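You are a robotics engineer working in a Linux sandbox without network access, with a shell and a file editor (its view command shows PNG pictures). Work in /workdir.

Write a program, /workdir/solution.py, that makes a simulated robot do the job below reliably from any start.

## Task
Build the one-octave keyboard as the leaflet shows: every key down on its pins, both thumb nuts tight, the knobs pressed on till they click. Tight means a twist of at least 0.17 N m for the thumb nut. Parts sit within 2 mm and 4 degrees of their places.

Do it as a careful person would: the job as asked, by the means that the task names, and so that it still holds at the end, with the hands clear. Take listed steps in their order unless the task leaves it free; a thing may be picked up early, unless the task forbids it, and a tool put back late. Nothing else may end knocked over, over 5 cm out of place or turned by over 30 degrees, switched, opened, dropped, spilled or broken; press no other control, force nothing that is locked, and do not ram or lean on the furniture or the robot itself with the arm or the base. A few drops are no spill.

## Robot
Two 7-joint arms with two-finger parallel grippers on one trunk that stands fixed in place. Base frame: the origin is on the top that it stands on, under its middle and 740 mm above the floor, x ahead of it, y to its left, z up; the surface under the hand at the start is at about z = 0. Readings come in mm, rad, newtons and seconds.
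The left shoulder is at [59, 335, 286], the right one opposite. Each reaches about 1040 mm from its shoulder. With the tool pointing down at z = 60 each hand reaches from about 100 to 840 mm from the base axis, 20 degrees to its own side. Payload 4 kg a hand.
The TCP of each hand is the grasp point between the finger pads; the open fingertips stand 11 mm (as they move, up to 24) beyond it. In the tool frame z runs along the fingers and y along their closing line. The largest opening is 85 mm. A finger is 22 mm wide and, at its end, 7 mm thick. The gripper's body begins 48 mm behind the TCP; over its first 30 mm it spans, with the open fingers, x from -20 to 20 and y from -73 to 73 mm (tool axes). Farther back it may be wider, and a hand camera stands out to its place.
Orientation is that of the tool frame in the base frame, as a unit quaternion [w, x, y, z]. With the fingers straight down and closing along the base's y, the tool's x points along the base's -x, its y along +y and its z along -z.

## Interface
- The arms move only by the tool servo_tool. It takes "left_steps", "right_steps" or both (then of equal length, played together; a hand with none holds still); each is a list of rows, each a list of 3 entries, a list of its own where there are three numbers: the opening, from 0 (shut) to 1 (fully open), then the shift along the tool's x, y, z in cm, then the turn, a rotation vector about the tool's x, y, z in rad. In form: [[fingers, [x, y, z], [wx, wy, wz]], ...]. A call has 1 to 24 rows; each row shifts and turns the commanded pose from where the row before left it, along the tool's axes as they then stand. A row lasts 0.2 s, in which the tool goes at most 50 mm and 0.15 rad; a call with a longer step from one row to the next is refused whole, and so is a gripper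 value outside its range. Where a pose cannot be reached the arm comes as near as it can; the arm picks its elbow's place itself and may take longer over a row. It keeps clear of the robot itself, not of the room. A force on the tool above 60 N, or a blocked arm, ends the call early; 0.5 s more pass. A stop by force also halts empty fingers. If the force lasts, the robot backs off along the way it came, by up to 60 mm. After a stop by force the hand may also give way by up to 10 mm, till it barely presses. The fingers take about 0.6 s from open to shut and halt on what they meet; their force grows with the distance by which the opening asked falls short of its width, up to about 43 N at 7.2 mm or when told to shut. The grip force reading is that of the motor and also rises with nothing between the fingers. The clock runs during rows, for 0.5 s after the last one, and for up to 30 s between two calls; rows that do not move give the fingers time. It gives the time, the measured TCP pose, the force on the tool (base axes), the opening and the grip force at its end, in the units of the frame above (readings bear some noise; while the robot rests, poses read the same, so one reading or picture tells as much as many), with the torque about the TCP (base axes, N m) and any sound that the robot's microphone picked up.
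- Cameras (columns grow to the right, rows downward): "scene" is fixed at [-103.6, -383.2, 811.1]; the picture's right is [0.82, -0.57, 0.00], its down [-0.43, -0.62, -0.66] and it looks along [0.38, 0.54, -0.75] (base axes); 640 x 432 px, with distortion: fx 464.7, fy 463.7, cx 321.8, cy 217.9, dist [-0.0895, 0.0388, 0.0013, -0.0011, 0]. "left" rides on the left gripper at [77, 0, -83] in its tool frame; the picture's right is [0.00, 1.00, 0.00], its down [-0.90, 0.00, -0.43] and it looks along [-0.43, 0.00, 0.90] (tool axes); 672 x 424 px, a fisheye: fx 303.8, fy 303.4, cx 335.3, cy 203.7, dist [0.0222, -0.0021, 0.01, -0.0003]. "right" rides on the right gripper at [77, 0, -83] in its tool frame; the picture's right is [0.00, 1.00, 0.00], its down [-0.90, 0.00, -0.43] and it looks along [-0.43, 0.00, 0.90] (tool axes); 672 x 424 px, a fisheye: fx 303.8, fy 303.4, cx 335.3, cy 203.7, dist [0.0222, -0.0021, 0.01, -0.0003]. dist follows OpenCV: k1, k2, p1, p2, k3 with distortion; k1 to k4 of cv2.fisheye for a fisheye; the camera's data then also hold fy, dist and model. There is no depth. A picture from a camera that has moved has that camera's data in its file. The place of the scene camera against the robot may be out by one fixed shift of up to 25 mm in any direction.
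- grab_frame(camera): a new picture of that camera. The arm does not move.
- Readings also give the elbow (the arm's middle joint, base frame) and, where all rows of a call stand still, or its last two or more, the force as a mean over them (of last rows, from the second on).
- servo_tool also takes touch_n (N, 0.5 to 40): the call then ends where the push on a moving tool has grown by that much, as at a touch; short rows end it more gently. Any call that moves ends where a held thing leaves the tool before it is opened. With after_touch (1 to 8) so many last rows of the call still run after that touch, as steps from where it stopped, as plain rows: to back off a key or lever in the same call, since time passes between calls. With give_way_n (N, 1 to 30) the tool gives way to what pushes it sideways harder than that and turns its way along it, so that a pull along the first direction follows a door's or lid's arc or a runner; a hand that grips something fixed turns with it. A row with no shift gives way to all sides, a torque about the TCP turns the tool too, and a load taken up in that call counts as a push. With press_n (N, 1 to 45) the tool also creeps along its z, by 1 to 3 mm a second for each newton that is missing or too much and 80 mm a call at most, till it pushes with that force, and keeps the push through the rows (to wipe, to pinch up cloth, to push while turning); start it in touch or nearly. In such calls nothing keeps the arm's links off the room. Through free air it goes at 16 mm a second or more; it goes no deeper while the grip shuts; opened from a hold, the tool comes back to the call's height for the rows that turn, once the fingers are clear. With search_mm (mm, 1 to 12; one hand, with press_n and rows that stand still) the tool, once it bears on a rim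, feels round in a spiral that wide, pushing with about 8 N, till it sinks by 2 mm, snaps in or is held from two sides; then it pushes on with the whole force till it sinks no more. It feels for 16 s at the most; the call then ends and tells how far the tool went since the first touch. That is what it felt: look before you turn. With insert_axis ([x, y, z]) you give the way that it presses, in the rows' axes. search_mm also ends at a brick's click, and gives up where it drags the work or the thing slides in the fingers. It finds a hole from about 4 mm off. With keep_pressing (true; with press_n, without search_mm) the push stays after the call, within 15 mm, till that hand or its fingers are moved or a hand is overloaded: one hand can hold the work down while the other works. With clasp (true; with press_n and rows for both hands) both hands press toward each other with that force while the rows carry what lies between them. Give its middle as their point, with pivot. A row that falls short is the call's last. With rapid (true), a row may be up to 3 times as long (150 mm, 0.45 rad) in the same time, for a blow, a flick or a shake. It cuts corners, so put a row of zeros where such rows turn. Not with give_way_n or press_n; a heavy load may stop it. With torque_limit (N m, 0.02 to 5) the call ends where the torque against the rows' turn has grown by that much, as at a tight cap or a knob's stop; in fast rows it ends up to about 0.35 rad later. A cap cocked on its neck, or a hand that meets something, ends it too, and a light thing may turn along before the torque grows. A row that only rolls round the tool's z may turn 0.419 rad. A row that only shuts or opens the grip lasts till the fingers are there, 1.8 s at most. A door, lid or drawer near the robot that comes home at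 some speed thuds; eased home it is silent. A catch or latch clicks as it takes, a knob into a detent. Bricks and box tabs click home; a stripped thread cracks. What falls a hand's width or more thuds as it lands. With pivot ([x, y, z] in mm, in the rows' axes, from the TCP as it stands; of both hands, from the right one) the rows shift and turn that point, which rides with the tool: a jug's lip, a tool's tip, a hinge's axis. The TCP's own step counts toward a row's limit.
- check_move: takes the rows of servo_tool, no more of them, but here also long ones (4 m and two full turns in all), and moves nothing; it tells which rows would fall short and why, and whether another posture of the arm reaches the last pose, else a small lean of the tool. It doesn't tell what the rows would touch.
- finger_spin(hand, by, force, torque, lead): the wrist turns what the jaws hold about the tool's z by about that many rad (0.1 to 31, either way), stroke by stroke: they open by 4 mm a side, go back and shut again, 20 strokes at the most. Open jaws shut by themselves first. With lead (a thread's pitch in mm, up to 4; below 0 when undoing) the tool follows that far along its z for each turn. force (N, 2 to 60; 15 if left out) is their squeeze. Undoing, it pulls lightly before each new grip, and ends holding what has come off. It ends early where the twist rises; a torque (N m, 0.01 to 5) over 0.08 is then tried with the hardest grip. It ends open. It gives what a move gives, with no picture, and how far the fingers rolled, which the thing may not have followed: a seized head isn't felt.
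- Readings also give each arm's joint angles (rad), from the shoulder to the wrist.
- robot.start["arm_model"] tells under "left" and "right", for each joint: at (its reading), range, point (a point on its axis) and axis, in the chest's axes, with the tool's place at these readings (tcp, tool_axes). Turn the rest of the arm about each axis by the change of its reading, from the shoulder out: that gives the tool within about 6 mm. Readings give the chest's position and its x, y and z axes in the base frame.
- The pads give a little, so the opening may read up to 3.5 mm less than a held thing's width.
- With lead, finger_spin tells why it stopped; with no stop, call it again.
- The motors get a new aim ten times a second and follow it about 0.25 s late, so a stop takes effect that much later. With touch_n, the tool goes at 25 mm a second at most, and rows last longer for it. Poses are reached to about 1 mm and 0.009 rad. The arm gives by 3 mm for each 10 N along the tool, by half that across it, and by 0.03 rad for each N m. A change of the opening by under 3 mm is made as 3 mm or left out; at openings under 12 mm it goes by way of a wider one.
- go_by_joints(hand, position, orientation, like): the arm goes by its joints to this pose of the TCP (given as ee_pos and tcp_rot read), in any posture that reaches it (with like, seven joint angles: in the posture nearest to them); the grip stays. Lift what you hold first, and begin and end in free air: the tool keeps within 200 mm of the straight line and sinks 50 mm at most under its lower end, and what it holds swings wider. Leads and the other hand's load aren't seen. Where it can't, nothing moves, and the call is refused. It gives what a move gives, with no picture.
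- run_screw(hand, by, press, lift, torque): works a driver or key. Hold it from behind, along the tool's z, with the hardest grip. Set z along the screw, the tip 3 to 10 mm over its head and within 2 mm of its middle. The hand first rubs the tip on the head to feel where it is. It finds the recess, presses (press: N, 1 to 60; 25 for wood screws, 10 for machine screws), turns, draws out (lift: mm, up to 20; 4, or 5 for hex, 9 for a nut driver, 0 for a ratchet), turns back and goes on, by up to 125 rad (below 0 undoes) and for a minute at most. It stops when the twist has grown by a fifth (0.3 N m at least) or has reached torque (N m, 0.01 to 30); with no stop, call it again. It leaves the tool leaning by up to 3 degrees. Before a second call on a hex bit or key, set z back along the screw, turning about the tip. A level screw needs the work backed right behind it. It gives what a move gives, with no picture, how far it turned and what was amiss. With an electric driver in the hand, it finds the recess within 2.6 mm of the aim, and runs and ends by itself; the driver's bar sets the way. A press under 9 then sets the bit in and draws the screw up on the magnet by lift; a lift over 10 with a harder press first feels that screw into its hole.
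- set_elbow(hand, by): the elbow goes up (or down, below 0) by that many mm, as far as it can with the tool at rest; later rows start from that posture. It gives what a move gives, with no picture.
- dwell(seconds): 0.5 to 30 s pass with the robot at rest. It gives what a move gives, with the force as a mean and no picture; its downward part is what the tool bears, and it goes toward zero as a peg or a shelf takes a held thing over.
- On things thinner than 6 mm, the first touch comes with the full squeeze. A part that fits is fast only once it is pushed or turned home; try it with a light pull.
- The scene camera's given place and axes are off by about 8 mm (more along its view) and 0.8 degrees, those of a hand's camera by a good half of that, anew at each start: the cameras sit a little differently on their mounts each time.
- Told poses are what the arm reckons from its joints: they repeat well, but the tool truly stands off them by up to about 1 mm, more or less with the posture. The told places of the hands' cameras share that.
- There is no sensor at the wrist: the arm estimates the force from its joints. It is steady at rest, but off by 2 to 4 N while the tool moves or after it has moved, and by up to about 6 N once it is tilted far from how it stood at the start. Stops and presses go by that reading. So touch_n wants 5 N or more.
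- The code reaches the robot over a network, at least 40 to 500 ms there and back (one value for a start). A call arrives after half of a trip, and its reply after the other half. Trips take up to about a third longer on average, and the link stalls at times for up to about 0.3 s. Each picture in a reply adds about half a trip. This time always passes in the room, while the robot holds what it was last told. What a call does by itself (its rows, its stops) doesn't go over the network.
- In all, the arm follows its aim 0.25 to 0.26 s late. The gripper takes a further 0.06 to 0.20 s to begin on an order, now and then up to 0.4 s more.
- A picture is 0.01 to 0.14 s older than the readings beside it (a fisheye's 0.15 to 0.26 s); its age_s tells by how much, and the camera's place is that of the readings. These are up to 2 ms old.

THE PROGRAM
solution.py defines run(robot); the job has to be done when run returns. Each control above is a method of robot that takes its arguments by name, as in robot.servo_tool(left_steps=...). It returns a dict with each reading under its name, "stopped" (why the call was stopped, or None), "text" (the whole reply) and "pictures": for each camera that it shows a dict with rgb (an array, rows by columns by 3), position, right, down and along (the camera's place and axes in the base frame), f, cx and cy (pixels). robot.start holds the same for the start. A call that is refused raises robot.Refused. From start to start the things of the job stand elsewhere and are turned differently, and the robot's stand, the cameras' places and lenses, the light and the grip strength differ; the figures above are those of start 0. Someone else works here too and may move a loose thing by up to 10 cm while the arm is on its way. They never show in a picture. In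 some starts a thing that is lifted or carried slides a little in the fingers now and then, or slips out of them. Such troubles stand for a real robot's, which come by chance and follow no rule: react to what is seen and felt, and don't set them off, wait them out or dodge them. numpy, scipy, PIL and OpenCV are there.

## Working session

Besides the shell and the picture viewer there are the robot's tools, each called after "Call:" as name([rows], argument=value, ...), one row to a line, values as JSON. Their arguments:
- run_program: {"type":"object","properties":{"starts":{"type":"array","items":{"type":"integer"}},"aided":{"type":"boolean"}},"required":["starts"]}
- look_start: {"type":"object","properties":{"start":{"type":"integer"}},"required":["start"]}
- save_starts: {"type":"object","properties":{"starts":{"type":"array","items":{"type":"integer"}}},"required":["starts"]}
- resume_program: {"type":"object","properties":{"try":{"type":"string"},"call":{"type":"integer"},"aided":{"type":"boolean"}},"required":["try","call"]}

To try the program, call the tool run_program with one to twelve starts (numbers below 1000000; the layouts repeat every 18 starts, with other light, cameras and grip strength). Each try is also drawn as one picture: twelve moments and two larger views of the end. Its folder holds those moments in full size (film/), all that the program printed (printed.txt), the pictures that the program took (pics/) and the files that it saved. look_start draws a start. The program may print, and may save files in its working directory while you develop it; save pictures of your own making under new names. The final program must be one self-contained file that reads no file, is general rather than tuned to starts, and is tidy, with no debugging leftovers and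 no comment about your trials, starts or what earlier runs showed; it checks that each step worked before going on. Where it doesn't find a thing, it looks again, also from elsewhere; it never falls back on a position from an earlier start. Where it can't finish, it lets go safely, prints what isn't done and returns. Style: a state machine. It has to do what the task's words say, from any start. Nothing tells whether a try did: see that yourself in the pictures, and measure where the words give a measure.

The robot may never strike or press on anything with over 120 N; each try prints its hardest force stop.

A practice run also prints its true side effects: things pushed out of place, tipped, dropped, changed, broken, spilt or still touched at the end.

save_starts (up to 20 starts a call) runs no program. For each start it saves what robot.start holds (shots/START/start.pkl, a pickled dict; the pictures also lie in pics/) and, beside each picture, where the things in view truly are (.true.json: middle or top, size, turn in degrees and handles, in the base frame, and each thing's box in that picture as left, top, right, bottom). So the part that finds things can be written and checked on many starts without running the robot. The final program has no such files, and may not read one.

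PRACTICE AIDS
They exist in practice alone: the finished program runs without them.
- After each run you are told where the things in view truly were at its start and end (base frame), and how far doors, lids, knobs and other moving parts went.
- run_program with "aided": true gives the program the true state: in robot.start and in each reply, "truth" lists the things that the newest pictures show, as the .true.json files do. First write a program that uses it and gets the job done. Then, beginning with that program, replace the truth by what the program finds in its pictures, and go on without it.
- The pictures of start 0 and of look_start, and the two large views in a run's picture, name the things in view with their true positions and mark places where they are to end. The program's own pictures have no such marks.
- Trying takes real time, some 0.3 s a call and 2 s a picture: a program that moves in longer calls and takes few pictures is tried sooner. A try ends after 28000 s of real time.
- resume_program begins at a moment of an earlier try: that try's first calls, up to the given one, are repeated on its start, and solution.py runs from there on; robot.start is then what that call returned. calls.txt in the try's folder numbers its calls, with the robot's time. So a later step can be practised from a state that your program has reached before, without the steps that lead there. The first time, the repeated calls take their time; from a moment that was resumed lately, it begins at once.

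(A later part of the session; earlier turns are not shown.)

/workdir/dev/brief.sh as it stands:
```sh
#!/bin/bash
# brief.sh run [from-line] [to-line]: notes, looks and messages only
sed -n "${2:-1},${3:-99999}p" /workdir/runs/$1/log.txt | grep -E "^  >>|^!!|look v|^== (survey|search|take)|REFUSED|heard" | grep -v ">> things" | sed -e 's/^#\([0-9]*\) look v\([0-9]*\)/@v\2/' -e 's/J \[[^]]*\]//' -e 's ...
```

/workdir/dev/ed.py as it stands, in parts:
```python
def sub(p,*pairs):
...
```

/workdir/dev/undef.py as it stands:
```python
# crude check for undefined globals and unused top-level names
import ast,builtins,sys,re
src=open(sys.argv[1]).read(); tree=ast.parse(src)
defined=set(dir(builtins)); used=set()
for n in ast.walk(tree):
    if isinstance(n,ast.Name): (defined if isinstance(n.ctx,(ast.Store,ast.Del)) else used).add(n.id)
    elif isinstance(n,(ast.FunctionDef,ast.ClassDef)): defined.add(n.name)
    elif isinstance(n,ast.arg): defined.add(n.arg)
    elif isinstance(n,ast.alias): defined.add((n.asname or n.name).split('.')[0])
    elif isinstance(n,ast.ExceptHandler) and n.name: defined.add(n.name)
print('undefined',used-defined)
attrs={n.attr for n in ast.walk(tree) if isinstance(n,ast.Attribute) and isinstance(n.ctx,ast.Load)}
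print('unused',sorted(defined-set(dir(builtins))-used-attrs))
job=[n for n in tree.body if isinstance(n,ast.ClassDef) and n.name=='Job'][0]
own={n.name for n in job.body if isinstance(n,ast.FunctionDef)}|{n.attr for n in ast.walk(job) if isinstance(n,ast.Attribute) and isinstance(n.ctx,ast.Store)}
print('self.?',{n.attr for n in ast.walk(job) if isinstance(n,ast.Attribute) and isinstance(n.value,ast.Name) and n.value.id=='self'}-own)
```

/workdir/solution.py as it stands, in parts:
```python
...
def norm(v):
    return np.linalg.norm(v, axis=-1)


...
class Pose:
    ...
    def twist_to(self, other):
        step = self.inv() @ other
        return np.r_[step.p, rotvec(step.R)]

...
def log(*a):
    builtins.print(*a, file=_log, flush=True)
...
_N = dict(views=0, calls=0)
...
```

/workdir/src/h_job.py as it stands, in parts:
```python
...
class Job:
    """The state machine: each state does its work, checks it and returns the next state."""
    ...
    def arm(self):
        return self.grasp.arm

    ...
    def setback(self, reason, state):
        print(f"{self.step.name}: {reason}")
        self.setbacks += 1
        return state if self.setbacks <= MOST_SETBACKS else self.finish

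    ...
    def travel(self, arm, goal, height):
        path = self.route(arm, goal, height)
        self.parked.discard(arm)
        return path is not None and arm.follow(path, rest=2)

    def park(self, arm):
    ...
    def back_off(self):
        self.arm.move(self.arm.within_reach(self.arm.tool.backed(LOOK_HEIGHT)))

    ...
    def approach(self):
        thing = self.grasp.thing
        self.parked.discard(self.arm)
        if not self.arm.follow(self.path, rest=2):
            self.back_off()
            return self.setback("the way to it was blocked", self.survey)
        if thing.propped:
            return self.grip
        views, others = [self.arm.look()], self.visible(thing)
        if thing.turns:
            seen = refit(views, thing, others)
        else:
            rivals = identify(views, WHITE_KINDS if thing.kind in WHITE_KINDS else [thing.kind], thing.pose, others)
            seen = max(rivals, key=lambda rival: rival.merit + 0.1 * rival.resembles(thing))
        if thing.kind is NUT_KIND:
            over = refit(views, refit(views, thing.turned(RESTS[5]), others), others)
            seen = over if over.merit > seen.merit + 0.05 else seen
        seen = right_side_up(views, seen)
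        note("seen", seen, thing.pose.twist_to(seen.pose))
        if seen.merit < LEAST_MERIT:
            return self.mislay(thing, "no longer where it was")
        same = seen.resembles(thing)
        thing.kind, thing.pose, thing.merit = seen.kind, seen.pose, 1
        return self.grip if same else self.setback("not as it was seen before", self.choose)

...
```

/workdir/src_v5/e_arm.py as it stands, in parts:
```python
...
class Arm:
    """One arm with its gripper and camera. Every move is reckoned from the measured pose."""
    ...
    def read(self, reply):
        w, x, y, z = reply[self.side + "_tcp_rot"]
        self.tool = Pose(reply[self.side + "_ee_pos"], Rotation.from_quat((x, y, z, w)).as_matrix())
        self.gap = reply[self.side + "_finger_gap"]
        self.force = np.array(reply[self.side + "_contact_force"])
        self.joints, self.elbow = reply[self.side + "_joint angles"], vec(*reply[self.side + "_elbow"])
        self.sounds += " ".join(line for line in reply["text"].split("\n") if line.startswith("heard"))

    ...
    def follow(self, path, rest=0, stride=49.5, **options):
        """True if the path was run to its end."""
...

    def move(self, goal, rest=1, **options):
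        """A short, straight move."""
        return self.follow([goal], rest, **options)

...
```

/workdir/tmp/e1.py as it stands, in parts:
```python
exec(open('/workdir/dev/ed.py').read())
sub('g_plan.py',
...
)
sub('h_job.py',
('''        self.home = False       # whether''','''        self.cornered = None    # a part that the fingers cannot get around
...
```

```bash
cd /workdir; for s in 202 204 208 212 214 215 216 218 225 229; do echo "== $s snaps $(grep -c 'heard: snap' runs/021_start$s/log.txt) torque-stops $(grep -c 'rose to the torque' runs/021_start$s/log.txt) thuds $(grep -c 'thud' runs/021_start$s/log.txt) other: $(grep -o "heard: [a-z ,]*" runs/021_start$s/log.txt | sort | uniq -c | tr -s ' ' | tr '\n' ';') $(grep -c TRACE runs/021_start$s/log.txt)"; grep ">> pressed 26\|>> pressed 36" runs/021_start$s/log.txt | cut -c1-60 | tr -s ' ' | tr '\n' '|'; echo; done; grep -n "blocked" runs/021_start218/log.txt | cut -c1-330
```

```text
== 202 snaps 6 torque-stops 4 thuds 0 other:  6 heard: snap; 0
 >> pressed 26 -0.23 [-0.1 -0.5 2.1] heard: snap| >> pressed 26 0.32 [-0.1 -1.4 2. ] heard: snap| >> pressed 26 0.42 [1. 0.6 2.1] heard: snap|
== 204 snaps 6 torque-stops 4 thuds 0 other:  6 heard: snap; 0
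 >> pressed 26 -0.17 [-0.4 -0.5 2.3] heard: snap| >> pressed 26 -0.47 [-0.8 0. 2.8] heard: snap| >> pressed 26 0.68 [0. 0.6 2.1] heard: snap|
== 208 snaps 6 torque-stops 4 thuds 0 other:  6 heard: snap; 0
 >> pressed 26 0.39 [-1.1 -0.3 3.1] heard: snap| >> pressed 26 -0.07 [ 0.1 -0.5 2. ] heard: snap| >> pressed 26 0.38 [0.5 1.1 2.5] heard: snap|
== 212 snaps 6 torque-stops 4 thuds 0 other:  6 heard: snap; 0
 >> pressed 26 -0.01 [-1.1 0.2 2.4] heard: snap| >> pressed 26 -0.30 [-2.9 1.2 2.2] heard: snap| >> pressed 26 -0.17 [1.6 0.8 4.7] heard: snap|
== 214 snaps 6 torque-stops 4 thuds 0 other:  6 heard: snap; 0
 >> pressed 26 0.64 [1.8 0.6 3.1] heard: snap| >> pressed 26 0.43 [2.1 0.2 3.4] heard: snap| >> pressed 26 -0.16 [ 2.8 -0.3 3.7] heard: snap|
== 215 snaps 6 torque-stops 4 thuds 1 other:  6 heard: snap; 1 heard: thud; 0
 >> pressed 26 -0.00 [-1.1 1.9 5. ] heard: snap| >> pressed 26 0.33 [-3.3 0.4 2.3] heard: snap| >> pressed 26 0.18 [ 0.1 -2.2 1.5] heard: snap|
== 216 snaps 6 torque-stops 4 thuds 0 other:  6 heard: snap; 0
 >> pressed 26 0.51 [-0.6 -3. 0.8] heard: snap| >> pressed 26 0.43 [-1. -2.2 2. ] heard: snap| >> pressed 26 0.26 [-1.8 -1.5 0.2] heard: snap|
== 218 snaps 6 torque-stops 4 thuds 0 other:  6 heard: snap; 0
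 >> pressed 26 1.09 [ 0.6 -0.1 1.2] heard: snap| >> pressed 26 0.61 [0.1 0.5 2.4] heard: snap| >> pressed 26 0.43 [-0.2 -0.1 2.5] heard: snap|
== 225 snaps 6 torque-stops 4 thuds 0 other:  6 heard: snap; 0
 >> pressed 26 -0.48 [ 0.5 -0.3 5.1] heard: snap| >> pressed 26 -0.21 [ 0.9 -0.9 4.2] heard: snap| >> pressed 26 -0.19 [-0.2 0.5 6. ] heard: snap|
== 229 snaps 6 torque-stops 3 thuds 0 other:  6 heard: snap; 0
 >> pressed 26 0.33 [0.9 0.1 5.3] heard: snap| >> pressed 26 0.29 [-0.4 -0.7 3.8] heard: snap| >> pressed 26 0.00 [-1.2 0. 2.9] heard: snap|
932:!! right thumb nut: the way to it was blocked
1065:!! right thumb nut: the way to it was blocked
```

View /workdir/runs/021_start218/film.png

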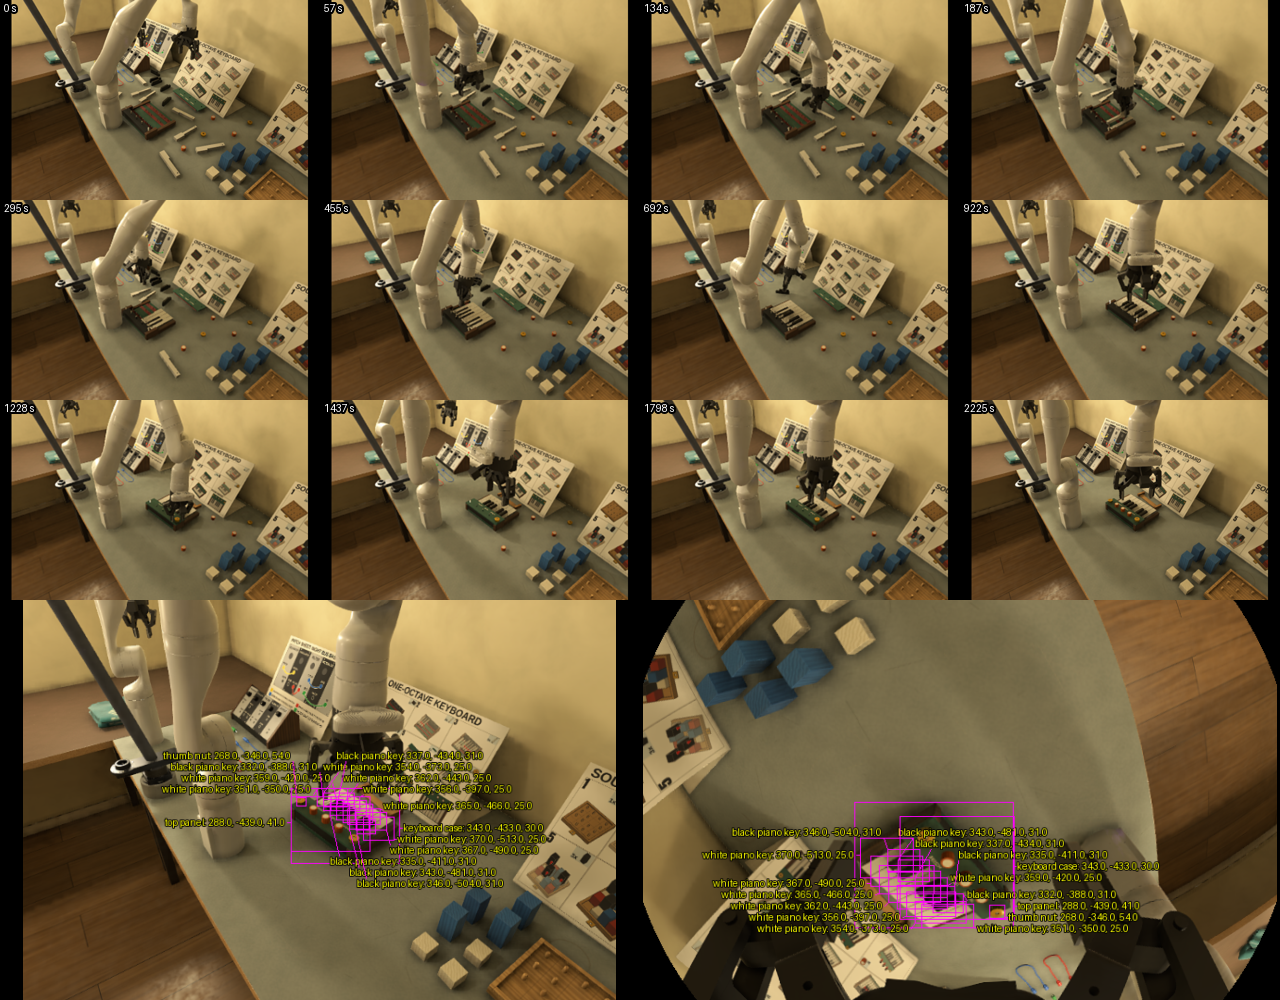

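```bash
cd /workdir && sed -n 905,975p runs/021_start218/log.txt | grep -v " check " | cut -c1-270; echo ....; tail -22 runs/021_start218/log.txt | cut -c1-300
```

```text
#681 look v089
#683 l 10 rows  t=1275.1 [222.0, 581.9, 299.9] F [1.0, 0.1, 1.5] gap 85.1/0 J [-1.4  0.2 -0.4  1.7 -0.   1.5  2.8] 
#684 look v090
#686 l 8 rows  t=1277.9 [183.5, 646.9, 300.4] F [-0.7, -0.6, 2.9] gap 85.1/0 J [-1.4  0.1 -0.2  1.8  0.   1.3  2.5] 
#688 r 24 rows  t=1283.6 [217.8, -590.8, 300.2] F [-1.4, -1.0, -0.1] gap 85.1/0 J [-1.4  0.1 -0.2  1.8 -0.1  1.4  2.4] 
#689 r 6 rows  t=1285.5 [222.8, -582.5, 300.1] F [-0.4, -0.6, -0.9] gap 85.1/0 J [-1.3  0.2 -0.3  1.7 -0.   1.5  2.8] 
#690 look v091
#692 r 8 rows  t=1288.4 [437.9, -511.6, 299.6] F [-0.3, -1.2, -1.7] gap 85.1/0 J [-0.8  0.5 -0.5  1.3  0.1  1.6  2.6] 
#693 look v092
#695 r 8 rows  t=1291.2 [455.4, -270.2, 300.4] F [0.9, 0.6, -0.2] gap 85.1/0 J [-0.4  0.5 -0.7  1.4  0.2  1.6  2.5] 
#696 look v093
#698 r 8 rows  t=1294.0 [403.5, -9.5, 300.7] F [1.9, -0.2, -1.7] gap 85.1/0 J [ 0.3  0.7 -0.8  1.1  0.3  1.7  2.3] 
#699 look v094
#701 r 8 rows  t=1296.8 [178.4, -65.9, 300.2] F [0.1, -0.5, -0.9] gap 85.1/0 J [ 0.2  0.3 -1.1  1.7  0.1  1.5  2.5] 
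#702 look v095
== take_stock (15 done) real 2217 cpu 135
  >> things [<knob [ 481.76 -721.68   17.95] yaw -165.9 up [ 0.  0. -1.] m0.46>,
    <thumb nut [ 611.17 -719.61   -0.03] yaw 0.0 up [-0. -0.  1.] m0.37>,
    <knob [ 236.36 -654.78   -0.02] yaw -0.0 up [-0. -0.  1.] m0.50>,
    <knob [ 485.55 -589.91   -0.7 ] yaw -0.1 up [ 0. -0.  1.] m0.48>]
== choose (15 done) real 2222 cpu 140
  >> chosen right thumb nut right <thumb nut [ 611.17 -719.61   -0.03] yaw 0.0 up [-0. -0.  1.] m0.37> grip [ 0.  0. 28.] lean [0. 0.] open 38 rel 0 cost 5.90 -> [ 418. -190.    0.] yaw 45.0 up [0. 0. 1.] lean [0. 0.]
== approach (15 done) real 2237 cpu 145
#705 r 24 rows  t=1312.6 [188.1, -261.0, 272.3] F [0.3, -0.5, 0.3] gap 37.6/0 J [-0.7 -0.6 -0.4  2.3 -0.4  1.4  1.5] 
#706 r 24 rows  t=1318.8 [367.1, -513.4, 238.9] F [0.0, -0.7, -0.2] gap 37.6/0 J [-2.7 -0.9 -1.3  1.8 -0.8  1.6 -0.6] 
#707 r 14 rows  t=1320.1 [445.3, -603.1, 236.7] F [-0.2, -0.6, -0.2] gap 37.6/0 J [-3.1 -1.  -1.5  1.5 -1.   1.7 -1. ] ['right hand out of reach, approached as far as the arm can: row 3 (row 3: joint 1 at its end (1 is at the shoulder); short by 12.0 mm and 0.017 rad)']
#708 r 3 rows  t=1321.6 [444.7, -601.6, 291.9] F [0.1, -0.9, -1.7] gap 37.6/0 J [-3.1 -0.8 -1.6  1.4 -0.8  1.7 -1.1] 
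!! right thumb nut: the way to it was blocked
== survey (15 done) real 2249 cpu 145
#724 l 22 rows  t=1330.1 [228.0, 93.9, 298.3] F [-0.7, 0.0, 1.5] gap 85.1/0 J [-0.   0.3 -1.2  1.7  0.2  1.5  2.4] 
#725 look v096
#727 l 10 rows  t=1333.4 [460.8, 85.1, 299.7] F [-0.8, -1.3, 2.8] gap 85.1/0 J [ 0.1  0.7 -0.9  1.1  0.3  1.7  2.3] 
#728 look v097
#730 l 10 rows  t=1336.6 [459.3, 349.7, 299.5] F [0.2, -0.6, 2.5] gap 85.1/0 J [-0.6  0.5 -0.8  1.4  0.2  1.6  2.4] 
#731 look v098
#733 l 10 rows  t=1339.8 [394.2, 584.0, 299.9] F [1.6, 1.4, 2.2] gap 85.1/0 J [-1.1  0.5 -0.6  1.3  0.2  1.6  2.6] 
#734 look v099
#736 l 10 rows  t=1343.0 [169.0, 609.7, 299.6] F [-1.3, 0.3, 2.8] gap 85.1/0 J [-1.6  0.2 -0.4  1.7 -0.   1.5  2.8] 
#737 look v100
#739 l 7 rows  t=1345.6 [183.3, 647.3, 300.1] F [-0.2, -1.2, 2.8] gap 85.1/0 J [-1.6  0.1 -0.4  1.8  0.   1.3  2.5] 
== take_stock (15 done) real 2288 cpu 146
  >> case found again [ 339.72 -433.93   -0.15] yaw 96.5 up [ 0. -0.  1.] [0.69, 0.57, 0.40, 0.19]
  >> things [<knob [ 481.76 -721.68   17.95] yaw -165.9 up [ 0.  0. -1.] m0.46>]
!! right thumb nut: not to be seen
== search (15 done) real 2305 cpu 162
#751 r 3 rows  t=1366.2 [445.1, -601.2, 291.4] F [1.2, 0.2, -0.3] gap 85.1/0 J [-3.1 -0.8 -1.6  1.4 -0.8  1.7 -1.1] 
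....
  >> checked [ 0.11  0.01  0.21 -5.45  0.58 -3.33] 0.86
  >> checked [ 0.    0.13  0.35 -2.24 -0.24 -0.3 ] 0.35
  >> checked [ 0.    0.09  0.21 -1.43 -0.16 -0.31] 0.37
  >> checked [ 0.    0.1   0.17 -1.2   0.04  0.19] 0.34
  >> checked [ 0.    0.17  0.19 -1.39 -0.06 -0.03] 0.36
  >> checked [ 0.    0.19  0.18 -1.76  0.02 -0.11] 0.35
  >> checked [ 0.    0.19  0.14 -1.39 -0.07 -0.26] 0.34
  >> checked [-0.09  0.14  0.14 -0.35 -0.48  0.27] 0.86
  >> checked [-0.1   0.35  0.02 -1.89 -2.96 -0.92] 0.55
  >> checked [ 0.25  0.3   0.47 -2.11 -0.5  -1.33] 0.53
  >> checked [-0.24 -0.31 -0.81  2.17 -0.29 -0.49] 0.58
  >> checked [-0.2   0.31  0.5  -0.2   0.28 -2.75] 0.60
  >> checked [-0.12  0.27  0.23 -0.98  0.34  0.94] 0.61
  >> checked [ 0.45 -0.21  0.39 -5.3  -4.68 -0.41] 0.70
  >> checked [ 0.09 -0.13 -0.49  0.   -0.    0.  ] 0.49
  >> checked [ 0.2  -0.27 -0.2   0.02 -0.01 -0.01] 0.54
  >> checked [-0.01 -0.23  0.42 -0.03 -0.02 -0.01] 0.77
  >> checked [ 0.08 -0.18  0.52 -0.05  0.   -0.01] 0.77
  >> checked [ 0.17 -0.22  0.74 -0.01  0.02  0.03] 0.79
== finish (19 done) real 3639 cpu 293
#1140 r 11 rows  t=2220.7 [182.5, -647.6, 298.7] F [-0.4, -1.7, -0.2] gap 85.1/0 J [-0.1  0.2  1.2  1.8 -0.2  1.3 -0.6] 
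#1141 r go_by_joints {'position': [182.5, -647.6, 298.7], 'orientation': [np.float64(0.0), np.float64(-0.5162602607736808), np.float64(0.8564317504307573), np.float64(0.0)], 'like': [-1.2026733864766046, 0.2, 0, 1.8, 0, 1.2, -1.0955548751921151]} t=2225.1 [182.4, -647.1, 298.2] F [-1.2, 0.9, -1.4] g
```

```bash
cd /workdir && grep "finger_spin" runs/021_start229/log.txt | sed -e 's/{.*} t=/t=/' -e 's/J \[[^]]*\]//' | cut -c1-330; W=200 dev/brief.sh 021_start218 932 1330 | grep -v "^ *<" | head -70
```

```text
#540 l finger_spin t=821.6 [254.2, -121.3, 80.6] F [-0.1, 1.8, 1.6] gap 33.6/0  ['fingers rolled: 7.802', 'strokes: 6']
#544 l finger_spin t=886.9 [254.1, -121.1, 77.2] F [1.9, 2.6, 2.4] gap 35.6/0  ['fingers rolled: 7.802', 'strokes: 8']
#547 l finger_spin t=950.6 [254.3, -121.3, 77.1] F [0.7, -0.3, 2.1] gap 34.4/0  ['fingers rolled: 7.802', 'strokes: 8']
#551 l finger_spin t=1016.0 [254.2, -120.9, 77.4] F [1.3, -0.3, 1.6] gap 35.6/0  ['fingers rolled: 7.679', 'strokes: 7']
#553 l finger_spin t=1084.3 [253.7, -120.9, 77.4] F [3.1, 0.1, 2.1] gap 36.4/0  ['fingers rolled: 7.802', 'strokes: 8']
#557 l finger_spin t=1106.2 [253.8, -121.0, 77.6] F [1.0, 0.5, 2.7] gap 35.6/0  ['fingers rolled: 0.384', 'strokes: 2', 'stopped: the twist at the wrist rose to the torque asked for']
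#584 l finger_spin t=1189.6 [234.4, 69.7, 79.9] F [2.0, 0.7, 3.0] gap 33.6/0  ['fingers rolled: 7.802', 'strokes: 6']
#588 l finger_spin t=1226.7 [234.8, 70.0, 75.4] F [0.9, 2.2, 3.3] gap 35.2/0  ['fingers rolled: 7.802', 'strokes: 4']
#592 l finger_spin t=1275.5 [234.9, 70.4, 75.7] F [0.3, 1.5, 2.6] gap 35.6/0  ['fingers rolled: 7.802', 'strokes: 4']
#594 l finger_spin t=1321.4 [235.2, 70.2, 76.5] F [1.6, 1.5, 1.0] gap 34.4/0  ['fingers rolled: 7.802', 'strokes: 6']
#598 l finger_spin t=1385.5 [234.5, 71.5, 75.4] F [3.2, 0.9, 3.4] gap 34.4/0  ['fingers rolled: 7.487', 'strokes: 7', 'stopped: the twist at the wrist rose to the torque asked for']
#602 l finger_spin t=1399.3 [234.7, 71.0, 76.9] F [-0.1, -0.4, 1.7] gap 34.4/0  ['fingers rolled: 0.035', 'strokes: 2', 'stopped: the twist at the wrist rose to the torque asked for']
!! right thumb nut: the way to it was blocked
== survey (15 done)
@v096 @v097 @v098 @v099 @v100 == take_stock (15 done)
 >> case found again [ 339.72 -433.93 -0.15] yaw 96.5 up [ 0. -0. 1.] [0.69, 0.57, 0.40, 0.19]
!! right thumb nut: not to be seen
== search (15 done)
@v101 @v102 @v103  >> searched <thumb nut [234.11 228.42 7.22] yaw -1.1 up [0.95 0.03 0.3 ] m0.21> 1 True
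== survey (15 done)
@v104 @v105 @v106 @v107 @v108 @v109 @v110 @v111 @v112 @v113 == take_stock (15 done)
 >> case found again [ 343.66 -433.99 -0.79] yaw 96.9 up [-0. 0. 1.] [0.75, 0.76, 0.35, 0.15]
!! right thumb nut: not to be seen
== search (15 done)
== survey (15 done)
@v114 @v115 @v116 @v117 @v118 @v119 @v120 @v121 @v122 @v123 == take_stock (15 done)
 >> chosen right thumb nut right <thumb nut [ 611. -718.45 0.03] yaw 0.0 up [-0. -0. 1.] m0.35> grip [ 0. 0. 28.] lean [0. 0.] open 38 rel 0 cost 10.42 -> [ 416. -190. 0.] yaw 45.0 up [0. 0. 1.] lean 
!! right thumb nut: the way to it was blocked
== survey (15 done)
@v124 @v125 @v126 @v127 @v128 == take_stock (15 done)
 >> case found again [ 339.56 -435.07 -0.83] yaw 96.5 up [-0. 0. 1.] [0.69, 0.58, 0.42, 0.18]
!! right thumb nut: not to be seen
== search (15 done)
== survey (15 done)
@v129 @v130 @v131 @v132 @v133 @v134 @v135 @v136 @v137 @v138 == take_stock (15 done)
 >> case found again [ 343.61 -433.54 -0.76] yaw 96.8 up [-0. -0. 1.] [0.72, 0.75, 0.34, 0.15]
!! right thumb nut: not to be seen
== search (15 done)
== survey (15 done)
@v139 @v140 @v141 @v142 @v143 @v144 @v145 @v146 @v147 @v148 == take_stock (15 done)
 >> chosen right thumb nut right <thumb nut [ 610.87 -718.7 0.36] yaw 0.0 up [-0. 0. 1.] m0.34> grip [ 0. 0. 28.] lean [-0. 0.] open 38 rel 0 cost 14.81 -> [ 416. -194. 0.] yaw 45.0 up [0. 0. 1.] lean
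@v149  >> seen <thumb nut [ 609.97 -718.79 0.64] yaw 0.3 up [0. 0. 1.] m0.72> [-0.9 -0.09 0.28 -0.03 -0.04 5.29]
@v150  >> held [-0.15 0.14 -0.58 0.26 -0.07 -0. ] 0.74 0.46
!! right thumb nut: set down, to be gripped anew
 >> chosen right thumb nut left <thumb nut [ 416. -194. 0.] yaw 45.0 up [0. 0. 1.] m1.00> grip [ 0. 0. 28.] lean [0. 0.] open 38 rel 0 cost 1.16
@v151  >> seen <thumb nut [ 416.82 -193.63 0.02] yaw 44.9 up [ 0. -0. 1.] m0.66> [ 0.84 -0.32 0.02 -0.04 -0.02 -1.56]
@v152  >> held [ 0.01 -0.02 -0.01 -0.17 0.04 -0. ] 0.94 0.64
 >> case [-0.76 1.22 -0.05 0.08 -0.21 -7.01] 0.81 509
 >> inserted 7.39 [-0.24 -0.32 -0. 1.97 5.67 -0.01] [-0.9 -0.2 3. ]
 >> pressed 9 0.88 [-0.3 -0.2 1.2] 
@v153  >> checked [ 0.37 -0.35 0.55 0.02 0.01 0.01] 0.47
 >> chosen pitch knob right <knob [ 481.76 -721.68 17.95] yaw -165.9 up [ 0. 0. -1.] m0.46> grip [-14. 2. -10.] lean [-0. -0.52] open 34 rel 0 cost 17.47 -> [ 304.5 -150. 9.9] yaw -172.9 up [-0.99 0.1
@v154  >> seen <knob [ 482.49 -723.32 1.16] yaw 0.3 up [-0. -0. 1.] m0.45> [ -0.73 -1.64 16.79 -8.18 -3141.09 -1.52]
!! pitch knob: not as it was seen before
 >> chosen pitch knob right <knob [ 236.12 -654.54 -0.42] yaw -0.0 up [-0. 0. 1.] m0.45> grip [ 0. 0. 28.] lean [ 0. -0.] open 34 rel 0 cost 0.03
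@v155  >> seen <knob [ 235.81 -653.77 -0.6 ] yaw 0.0 up [-0. -0. 1.] m0.75> [-0.31 0.77 -0.18 -0.05 0.03 1.28]
@v156  >> held [-0.12 0.48 0.95 -0.35 -0.21 0. ] 0.87 0.64
 >> case [ 1.19 -0.5 0.05 0.95 1.24 7.16] 0.74 997
 >> inserted 2.34 [-0.13 0.25 -0. 1.7 4.48 5.36] [-0.6 -0.5 0.8]
#1070 r 12 rows {'touch_n': 26} t=2120.2 [285.7, -486.0, 89.5] F [0.6, -0.1, 1.2] gap 0.0/10 ['heard: snap', "stopped in row 7 (right hand): the force on the tool changed by as much as was asked; the 
 >> pressed 26 1.09 [ 0.6 -0.1 1.2] heard: snap
@v157  >> checked [ 0.4 -0.28 0.62 -0. 0.02 -0.04] 0.79
 >> chosen tone knob right <knob [ 485.41 -589.67 -0.28] yaw -0.0 up [-0. 0. 1.] m0.51> grip [ 2. 1. 30.] lean [ 0. -0.25] open 34 rel 0 cost 1.09
@v158  >> seen <knob [ 484.66 -589.08 -0.38] yaw -0.0 up [0. 0. 1.] m0.73> [-0.75 0.59 -0.1 0.03 -0.06 0.05]
@v159 
```

```bash
cd /workdir && sed -n 975,1010p runs/021_start218/log.txt | grep -v "^ *<" | sed -e 's/ F \[[^]]*\]//' | cut -c1-210 | awk '/ check /{n++; if(n>2) next} {print}'; echo; for s in 204:"fingers did not get" 216:"fingers did not get" 225:"fingers did not get" 215:"could not be brought"; do r=${s%%:*}; n=$(grep -n "${s#*:}" runs/021_start$r/log.txt | head -1 | cut -d: -f1); echo "--- $r"; sed -n $((n-14)),$((n+14))p runs/021_start$r/log.txt | grep -v " check \|^==" | sed -e 's/J \[[^]]*\]//' | tr -s ' ' | cut -c1-200; done
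```

```text
#752 check right hand would fall short: row 1 (row 1: joint 1 at its end (1 is at the shoulder); short by 19.0 mm and 0.0 rad; another posture of the arm reaches the last pose)
#753 check right hand would fall short: row 1, 17, 18, 19, 20, 21, 22, 23, 24 (row 1: joint 1 at its end (1 is at the shoulder); short by 19.0 mm and 0.0 rad; another posture of the arm reaches the last pose)
#765 r 24 rows  t=1378.0 [194.2, -509.1, 297.3] gap 85.1/0 J [-1.7 -0.2 -0.6  2.  -0.1  1.3  1.5] 
#766 r 24 rows  t=1384.7 [182.6, -648.7, 301.2] gap 85.1/0 J [ 1.  -1.   1.   1.8  0.9  1.9  3.1] 
#767 r 2 rows  t=1386.6 [182.7, -648.5, 300.0] gap 85.1/0 J [ 1.  -1.   1.   1.8  0.9  1.9  3.1] 
#768 r go_by_joints {'position': [182.7, -648.5, 300.0], 'orientation': [np.float64(-0.0010001290249668678), np.float64(0.06100787052297894), np.float64(0.9981287669169342), np.float64(0.004000516099867471)], '
#770 l 18 rows  t=1407.1 [271.0, 218.4, 146.7] gap 85.1/0 J [-1.6 -0.3 -1.8  2.3 -0.5  0.8  2.8] 
#771 look v101
#773 l 14 rows  t=1411.1 [258.0, 222.5, 116.5] gap 85.1/0 J [-1.6 -0.7 -1.5  2.4 -0.9  1.   1.8] 
#774 look v102
#776 l 14 rows  t=1415.1 [253.6, 209.4, 146.5] gap 85.1/0 J [-1.6 -1.  -1.1  2.4 -0.9  1.5  0.4] 
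#777 look v103
  >> searched <thumb nut [234.11 228.42   7.22] yaw -1.1 up [0.95 0.03 0.3 ] m0.21> 1 True
== survey (15 done) real 2370 cpu 171
#779 l 4 rows  t=1421.8 [254.2, 209.5, 200.0] gap 85.1/0 J [-1.5 -1.  -1.   2.3 -0.8  1.6  0.3] 
#781 l 24 rows  t=1427.5 [179.1, 116.1, 299.4] gap 85.1/0 J [-0.4 -0.3 -0.9  2.  -0.4  1.4  1.9] 
#782 l 14 rows  t=1431.0 [124.0, 46.0, 299.2] gap 85.1/0 J [ 0.3  0.4 -1.3  1.7  0.2  1.5  2.3] 
#783 look v104
#785 l 8 rows  t=1433.8 [332.8, -52.8, 299.8] gap 85.1/0 J [ 0.4  0.7 -1.   1.1  0.4  1.7  2.2] 
#786 look v105
#788 l 10 rows  t=1437.0 [436.5, 192.9, 299.5] gap 85.1/0 J [-0.3  0.6 -0.9  1.4  0.3  1.6  2.3] 
#789 look v106
#791 l 10 rows  t=1440.2 [467.1, 433.8, 298.9] gap 85.1/0 J [-0.8  0.6 -0.8  1.3  0.3  1.6  2.5] 
#792 look v107
#794 l 10 rows  t=1443.4 [269.0, 544.3, 300.0] gap 85.1/0 J [-1.4  0.2 -0.7  1.7  0.   1.5  2.7] 
#795 look v108

--- 204
#199 l 24 rows t=342.9 [308.2, 236.2, 125.2] F [-0.1, 0.0, -0.3] gap 24.8/0 
#200 l 3 rows t=344.4 [308.1, 236.5, 87.9] F [-0.5, 2.1, -0.9] gap 24.8/0 
#201 look v031
 >> seen <white key1 [293.95 234.48 0.38] yaw -86.0 up [-0. -0. 1.] m0.87> [ 0.34 0.26 0.47 -0.19 -0. -4.01]
#202 l 2 rows {'touch_n': 9} t=347.6 [308.7, 236.0, 53.5] F [-0.8, 1.8, 0.8] gap 24.8/0 
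#203 l 2 rows {'touch_n': 9} t=349.3 [309.1, 235.2, 36.7] F [-0.5, 1.5, 0.4] gap 24.8/0 
#204 l 2 rows {'touch_n': 9} t=350.6 [309.3, 235.2, 33.6] F [-0.8, -0.3, 0.3] gap 24.8/0 
#205 l 2 rows {'touch_n': 9} t=351.9 [308.2, 235.3, 33.1] F [-0.3, -0.4, 0.7] gap 24.8/0 
#206 l 2 rows {'touch_n': 9} t=353.1 [309.3, 235.8, 33.3] F [0.0, 0.2, 0.0] gap 24.8/0 
#207 l 1 rows t=354.4 [309.4, 235.9, 33.4] F [0.0, 0.2, 0.1] gap 0.0/28 
#208 l 1 rows t=355.6 [309.4, 235.9, 33.4] F [0.0, 0.2, 0.1] gap 24.8/0 
#209 l 3 rows t=357.1 [309.1, 235.7, 87.6] F [-1.2, 0.6, -0.4] gap 24.8/0 
!! white key A: the fingers did not get it
#211 l 4 rows t=359.0 [309.2, 235.4, 160.4] F [-2.5, 1.3, -1.3] gap 24.8/0 
#213 l 6 rows t=361.4 [303.0, 240.3, 146.9] F [-1.7, 3.8, -0.7] gap 85.2/0 
#214 look v032
#216 l 14 rows t=365.8 [287.6, 242.3, 117.1] F [-0.8, 0.8, 0.7] gap 85.2/0 
#217 look v033
#219 l 14 rows t=370.1 [286.0, 228.1, 147.3] F [0.6, 0.7, -0.5] gap 85.2/0 
#220 look v034
 >> searched <white key1 [216.79 257.42 0.49] yaw -86.1 up [-0. 0. 1.] m0.68> 0 False
#222 l 16 rows t=384.4 [182.6, 646.8, 301.8] F [-0.6, 1.5, 0.9] gap 85.2/0 
#223 l go_by_joints {'position': [182.6, 646.8, 301.8], 'orientation': [np.float64(-0.002000321077301428), np.float64(0.5150826774051177), np.float64(0.857137581623662), np.float64(0.00100016053865071
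 >> chosen white key A right <white key1 [216.79 257.42 0.49] yaw -86.1 up [-0. 0. 1.] m0.68> grip [ 0. 30. 33.] lean [ 0. -0.] open 25 rel 2 cost 1.62
--- 216
#251 r 24 rows t=386.3 [185.0, -646.7, 299.5] F [1.1, -1.0, 0.4] gap 40.0/0 
 >> chosen white key B left <white key2 [250.94 407.46 -0.26] yaw -103.1 up [-0. 0. 1.] m0.41> grip [ 3. 13. 35.] lean [-0. -0.25] open 31 rel 3 cost 1.79
#254 l 20 rows t=391.1 [275.3, 398.1, 87.8] F [0.2, -0.8, 0.8] gap 30.8/0 
#255 look v036
 >> seen <white key2 [251.46 406.63 -0.24] yaw -103.2 up [-0. 0. 1.] m0.80> [ 0.69 0.7 0.01 -0.31 -0.04 -2.11]
#256 l 2 rows {'touch_n': 9} t=394.1 [269.2, 400.5, 54.3] F [1.0, -0.9, 1.2] gap 30.8/0 
#257 l 2 rows {'touch_n': 9} t=395.6 [264.2, 400.1, 37.7] F [0.9, -1.3, 0.7] gap 30.8/0 
#258 l 2 rows {'touch_n': 9} t=396.6 [263.6, 401.0, 34.5] F [0.7, -1.0, 0.3] gap 30.8/0 
#259 l 1 rows t=397.8 [263.6, 401.0, 34.5] F [0.8, -1.0, 0.3] gap 0.0/30 
#260 l 1 rows t=399.0 [263.6, 401.0, 34.5] F [0.8, -1.0, 0.3] gap 30.8/0 
#261 l 3 rows t=400.2 [276.2, 397.9, 87.9] F [0.6, -0.1, -1.2] gap 30.8/0 
!! white key B: the fingers did not get it
#263 l 4 rows t=401.7 [276.1, 397.7, 159.8] F [1.3, -0.7, -0.2] gap 30.8/0 
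#265 l 14 rows t=405.2 [253.1, 417.0, 147.0] F [1.1, 0.4, 0.2] gap 85.1/0 
#266 look v037
#268 l 14 rows t=408.8 [257.1, 415.4, 117.3] F [-0.2, -1.1, 0.2] gap 85.1/0 
#269 look v038
#271 l 14 rows t=412.5 [249.5, 395.9, 147.4] F [1.0, 0.0, -1.0] gap 85.1/0 
#272 look v039
 >> searched <white key2 [175.62 356.68 0.24] yaw -103.1 up [0. 0. 1.] m0.80> 0 False
#274 l 11 rows t=423.4 [183.8, 647.6, 299.5] F [0.8, -0.7, -0.4] gap 85.1/0 
 >> chosen white key B right <white key2 [175.62 356.68 0.24] yaw -103.1 up [0. 0. 1.] m0.80> grip [ 3. 13. 35.] lean [ 0. -0.25] open 31 rel 3 cost 1.74
#277 r 24 rows t=429.4 [198.7, 299.4, 123.2] F [0.6, -0.4, -0.2] gap 30.8/0 
--- 225
#578 r 24 rows t=1181.4 [393.4, -137.7, 126.0] F [0.6, 1.7, 2.1] gap 33.9/0 
#579 r 8 rows t=1183.5 [395.7, -165.0, 82.7] F [1.2, -0.5, 2.5] gap 33.9/0 
#580 look v068
 >> seen <knob [ 396.32 -165.06 -0.04] yaw 0.2 up [0. 0. 1.] m0.74> [-0.51 -0.03 -0.29 0.06 -0.07 3.6 ]
#581 r 2 rows {'touch_n': 9} t=1186.0 [396.2, -164.4, 47.5] F [0.8, 0.7, 3.1] gap 33.9/0 
#582 r 2 rows {'touch_n': 9} t=1187.4 [396.7, -165.4, 30.9] F [0.8, 1.6, 2.2] gap 33.9/0 
#583 r 2 rows {'touch_n': 9} t=1188.4 [396.1, -164.7, 27.7] F [0.1, 0.8, 1.4] gap 33.9/0 
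#584 r 2 rows {'touch_n': 9} t=1189.3 [396.3, -165.9, 27.9] F [0.8, 1.2, 1.4] gap 33.9/0 
#585 r 2 rows {'touch_n': 9} t=1190.3 [396.5, -164.3, 27.9] F [0.0, 0.2, 1.1] gap 33.9/0 
#586 r 1 rows t=1191.5 [396.5, -164.3, 27.9] F [-0.1, 0.2, 1.2] gap 0.0/22 
#587 r 1 rows t=1192.6 [396.5, -164.3, 27.8] F [0.0, 0.2, 1.1] gap 33.9/0 
#588 r 3 rows t=1193.8 [396.4, -164.6, 83.0] F [-0.8, 1.4, 1.4] gap 33.9/0 
!! pitch knob: the fingers did not get it
#590 r 4 rows t=1195.2 [396.3, -164.9, 159.9] F [-0.2, 1.2, 0.9] gap 33.9/0 
#592 r 7 rows t=1197.3 [405.0, -170.0, 147.1] F [1.0, 0.0, 3.1] gap 85.1/0 
#593 look v069
#595 r 14 rows t=1200.8 [390.9, -173.7, 117.2] F [2.2, -0.9, 1.7] gap 85.1/0 
#596 look v070
#598 r 14 rows t=1204.4 [387.5, -159.0, 147.4] F [1.6, 0.7, 1.3] gap 85.1/0 
#599 look v071
 >> searched <knob [ 351.06 -139.77 0.33] yaw -7.1 up [0. 0. 1.] m0.66> 0 False
 >> chosen pitch knob right <knob [ 351.06 -139.77 0.33] yaw -7.1 up [0. 0. 1.] m0.66> grip [ 0. 0. 28.] lean [0. 0.] open 34 rel 0 cost 0.02
#602 r 18 rows t=1217.5 [351.5, -139.9, 82.7] F [-0.3, -0.1, 1.6] gap 33.9/0 
#603 look v072
--- 215
#661 l 24 rows t=1498.3 [160.3, -215.0, 136.2] F [-0.6, 1.1, -0.1] gap 33.8/0 
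#662 l 6 rows t=1500.4 [157.9, -303.6, 89.7] F [0.0, 0.1, -0.9] gap 33.8/0 
#663 look v077
 >> seen <knob [ 127.52 -301.03 0.58] yaw -0.0 up [-0. -0. 1.] m0.57> [ 0.18 0.18 -0.09 -0.04 0.04 -0.32]
#664 l 2 rows {'touch_n': 9} t=1503.8 [141.0, -300.9, 48.0] F [0.3, -0.3, -0.3] gap 33.8/0 
#665 l 2 rows {'touch_n': 9} t=1505.5 [134.0, -301.0, 33.2] F [1.1, 0.5, 0.4] gap 33.8/0 
#666 l 2 rows {'touch_n': 9} t=1506.7 [131.3, -301.1, 31.5] F [1.3, 0.6, 0.4] gap 33.8/0 
#667 l 2 rows {'touch_n': 9} t=1508.0 [132.7, -300.9, 30.6] F [0.6, 0.5, 0.7] gap 33.8/0 
#668 l 2 rows {'touch_n': 9} t=1509.2 [131.4, -300.9, 30.5] F [1.1, 0.6, 0.2] gap 33.8/0 
#669 l 1 rows t=1510.4 [131.4, -301.1, 30.8] F [0.4, 0.5, 0.9] gap 19.8/38 
!! level knob: could not be brought to its place
#677 l 2 rows {'touch_n': 9} t=1516.4 [131.2, -301.2, 36.9] F [-0.6, 1.2, 0.0] gap 19.8/38 
#678 l 6 rows {'touch_n': 6} t=1518.4 [131.9, -301.0, 30.7] F [-1.0, -0.5, 2.5] gap 19.8/38 
#679 l 1 rows t=1519.6 [132.0, -300.9, 29.7] F [-0.4, -0.1, 0.2] gap 28.9/0 
#680 l 3 rows t=1521.1 [158.5, -301.5, 77.9] F [-0.3, -0.3, 0.2] gap 28.5/0 
!! level knob: set down, to be gripped anew
#682 l 5 rows t=1523.2 [158.8, -300.7, 201.0] F [-0.2, 0.4, -2.0] gap 28.9/0 
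```

```bash
cd /workdir && cat > tmp/e2.py <<'EOF'
exec(open('/workdir/dev/ed.py').read())
sub('e_arm.py',
('''    def move(self, goal, rest=1, **options):''','''    def go_or_return(self, path):
        """The same through free air. Where the arm cannot go on, it goes back the way it came."""
        path = [self.tool] + path
        if self.follow(path[1:], rest=2):
            return True
        reached = int(np.argmin([norm(self.tool.twist_to(pose) * (1, 1, 1, 100, 100, 100)) for pose in path]))
        self.follow(path[max(reached - 1, 0)::-1])
        return False

    def move(self, goal, rest=1, **options):'''))
sub('h_job.py',
('''        return path is not None and arm.follow(path, rest=2)
''','''        return path is not None and arm.go_or_return(path)
'''),
('''        if not self.arm.follow(self.path, rest=2):
            self.back_off()
            return self.setback("the way to it was blocked", self.survey)
''','''        if not self.arm.go_or_return(self.path):
            self.park(self.arm)
            return self.setback("the arm could not get to it", self.survey if self.setbacks % 3 == 2 else self.choose)
'''))
EOF
python tmp/e2.py; python dev/mkdrop.py 0.35 && cat >> tmp/drop.py <<'EOF'
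_setback = Job.setback
def _capped(self, reason, state):
    state = _setback(self, reason, state)
    if _N.get('clock', 0) > 2500: log('!! DEV TIME CAP'); return self.finish
    return state
Job.setback = _capped
_read = Arm.read
def _timed(self, reply):
    _N['clock'] = reply['clock']; _read(self, reply)
Arm.read = _timed
EOF
cp tmp/drop.py tmp/drop_all.py; dev/build.sh tmp/drop.py && python dev/undef.py solution.py
```

```text
[]
undefined set()
unused ['PAD_LENGTH', '_', '__call__', '__getattr__', '__init__', '__matmul__', '_look', 'at_height', 'persistent_id', 'persistent_load', 'run', 'tw', 'words']
self.? set()
```

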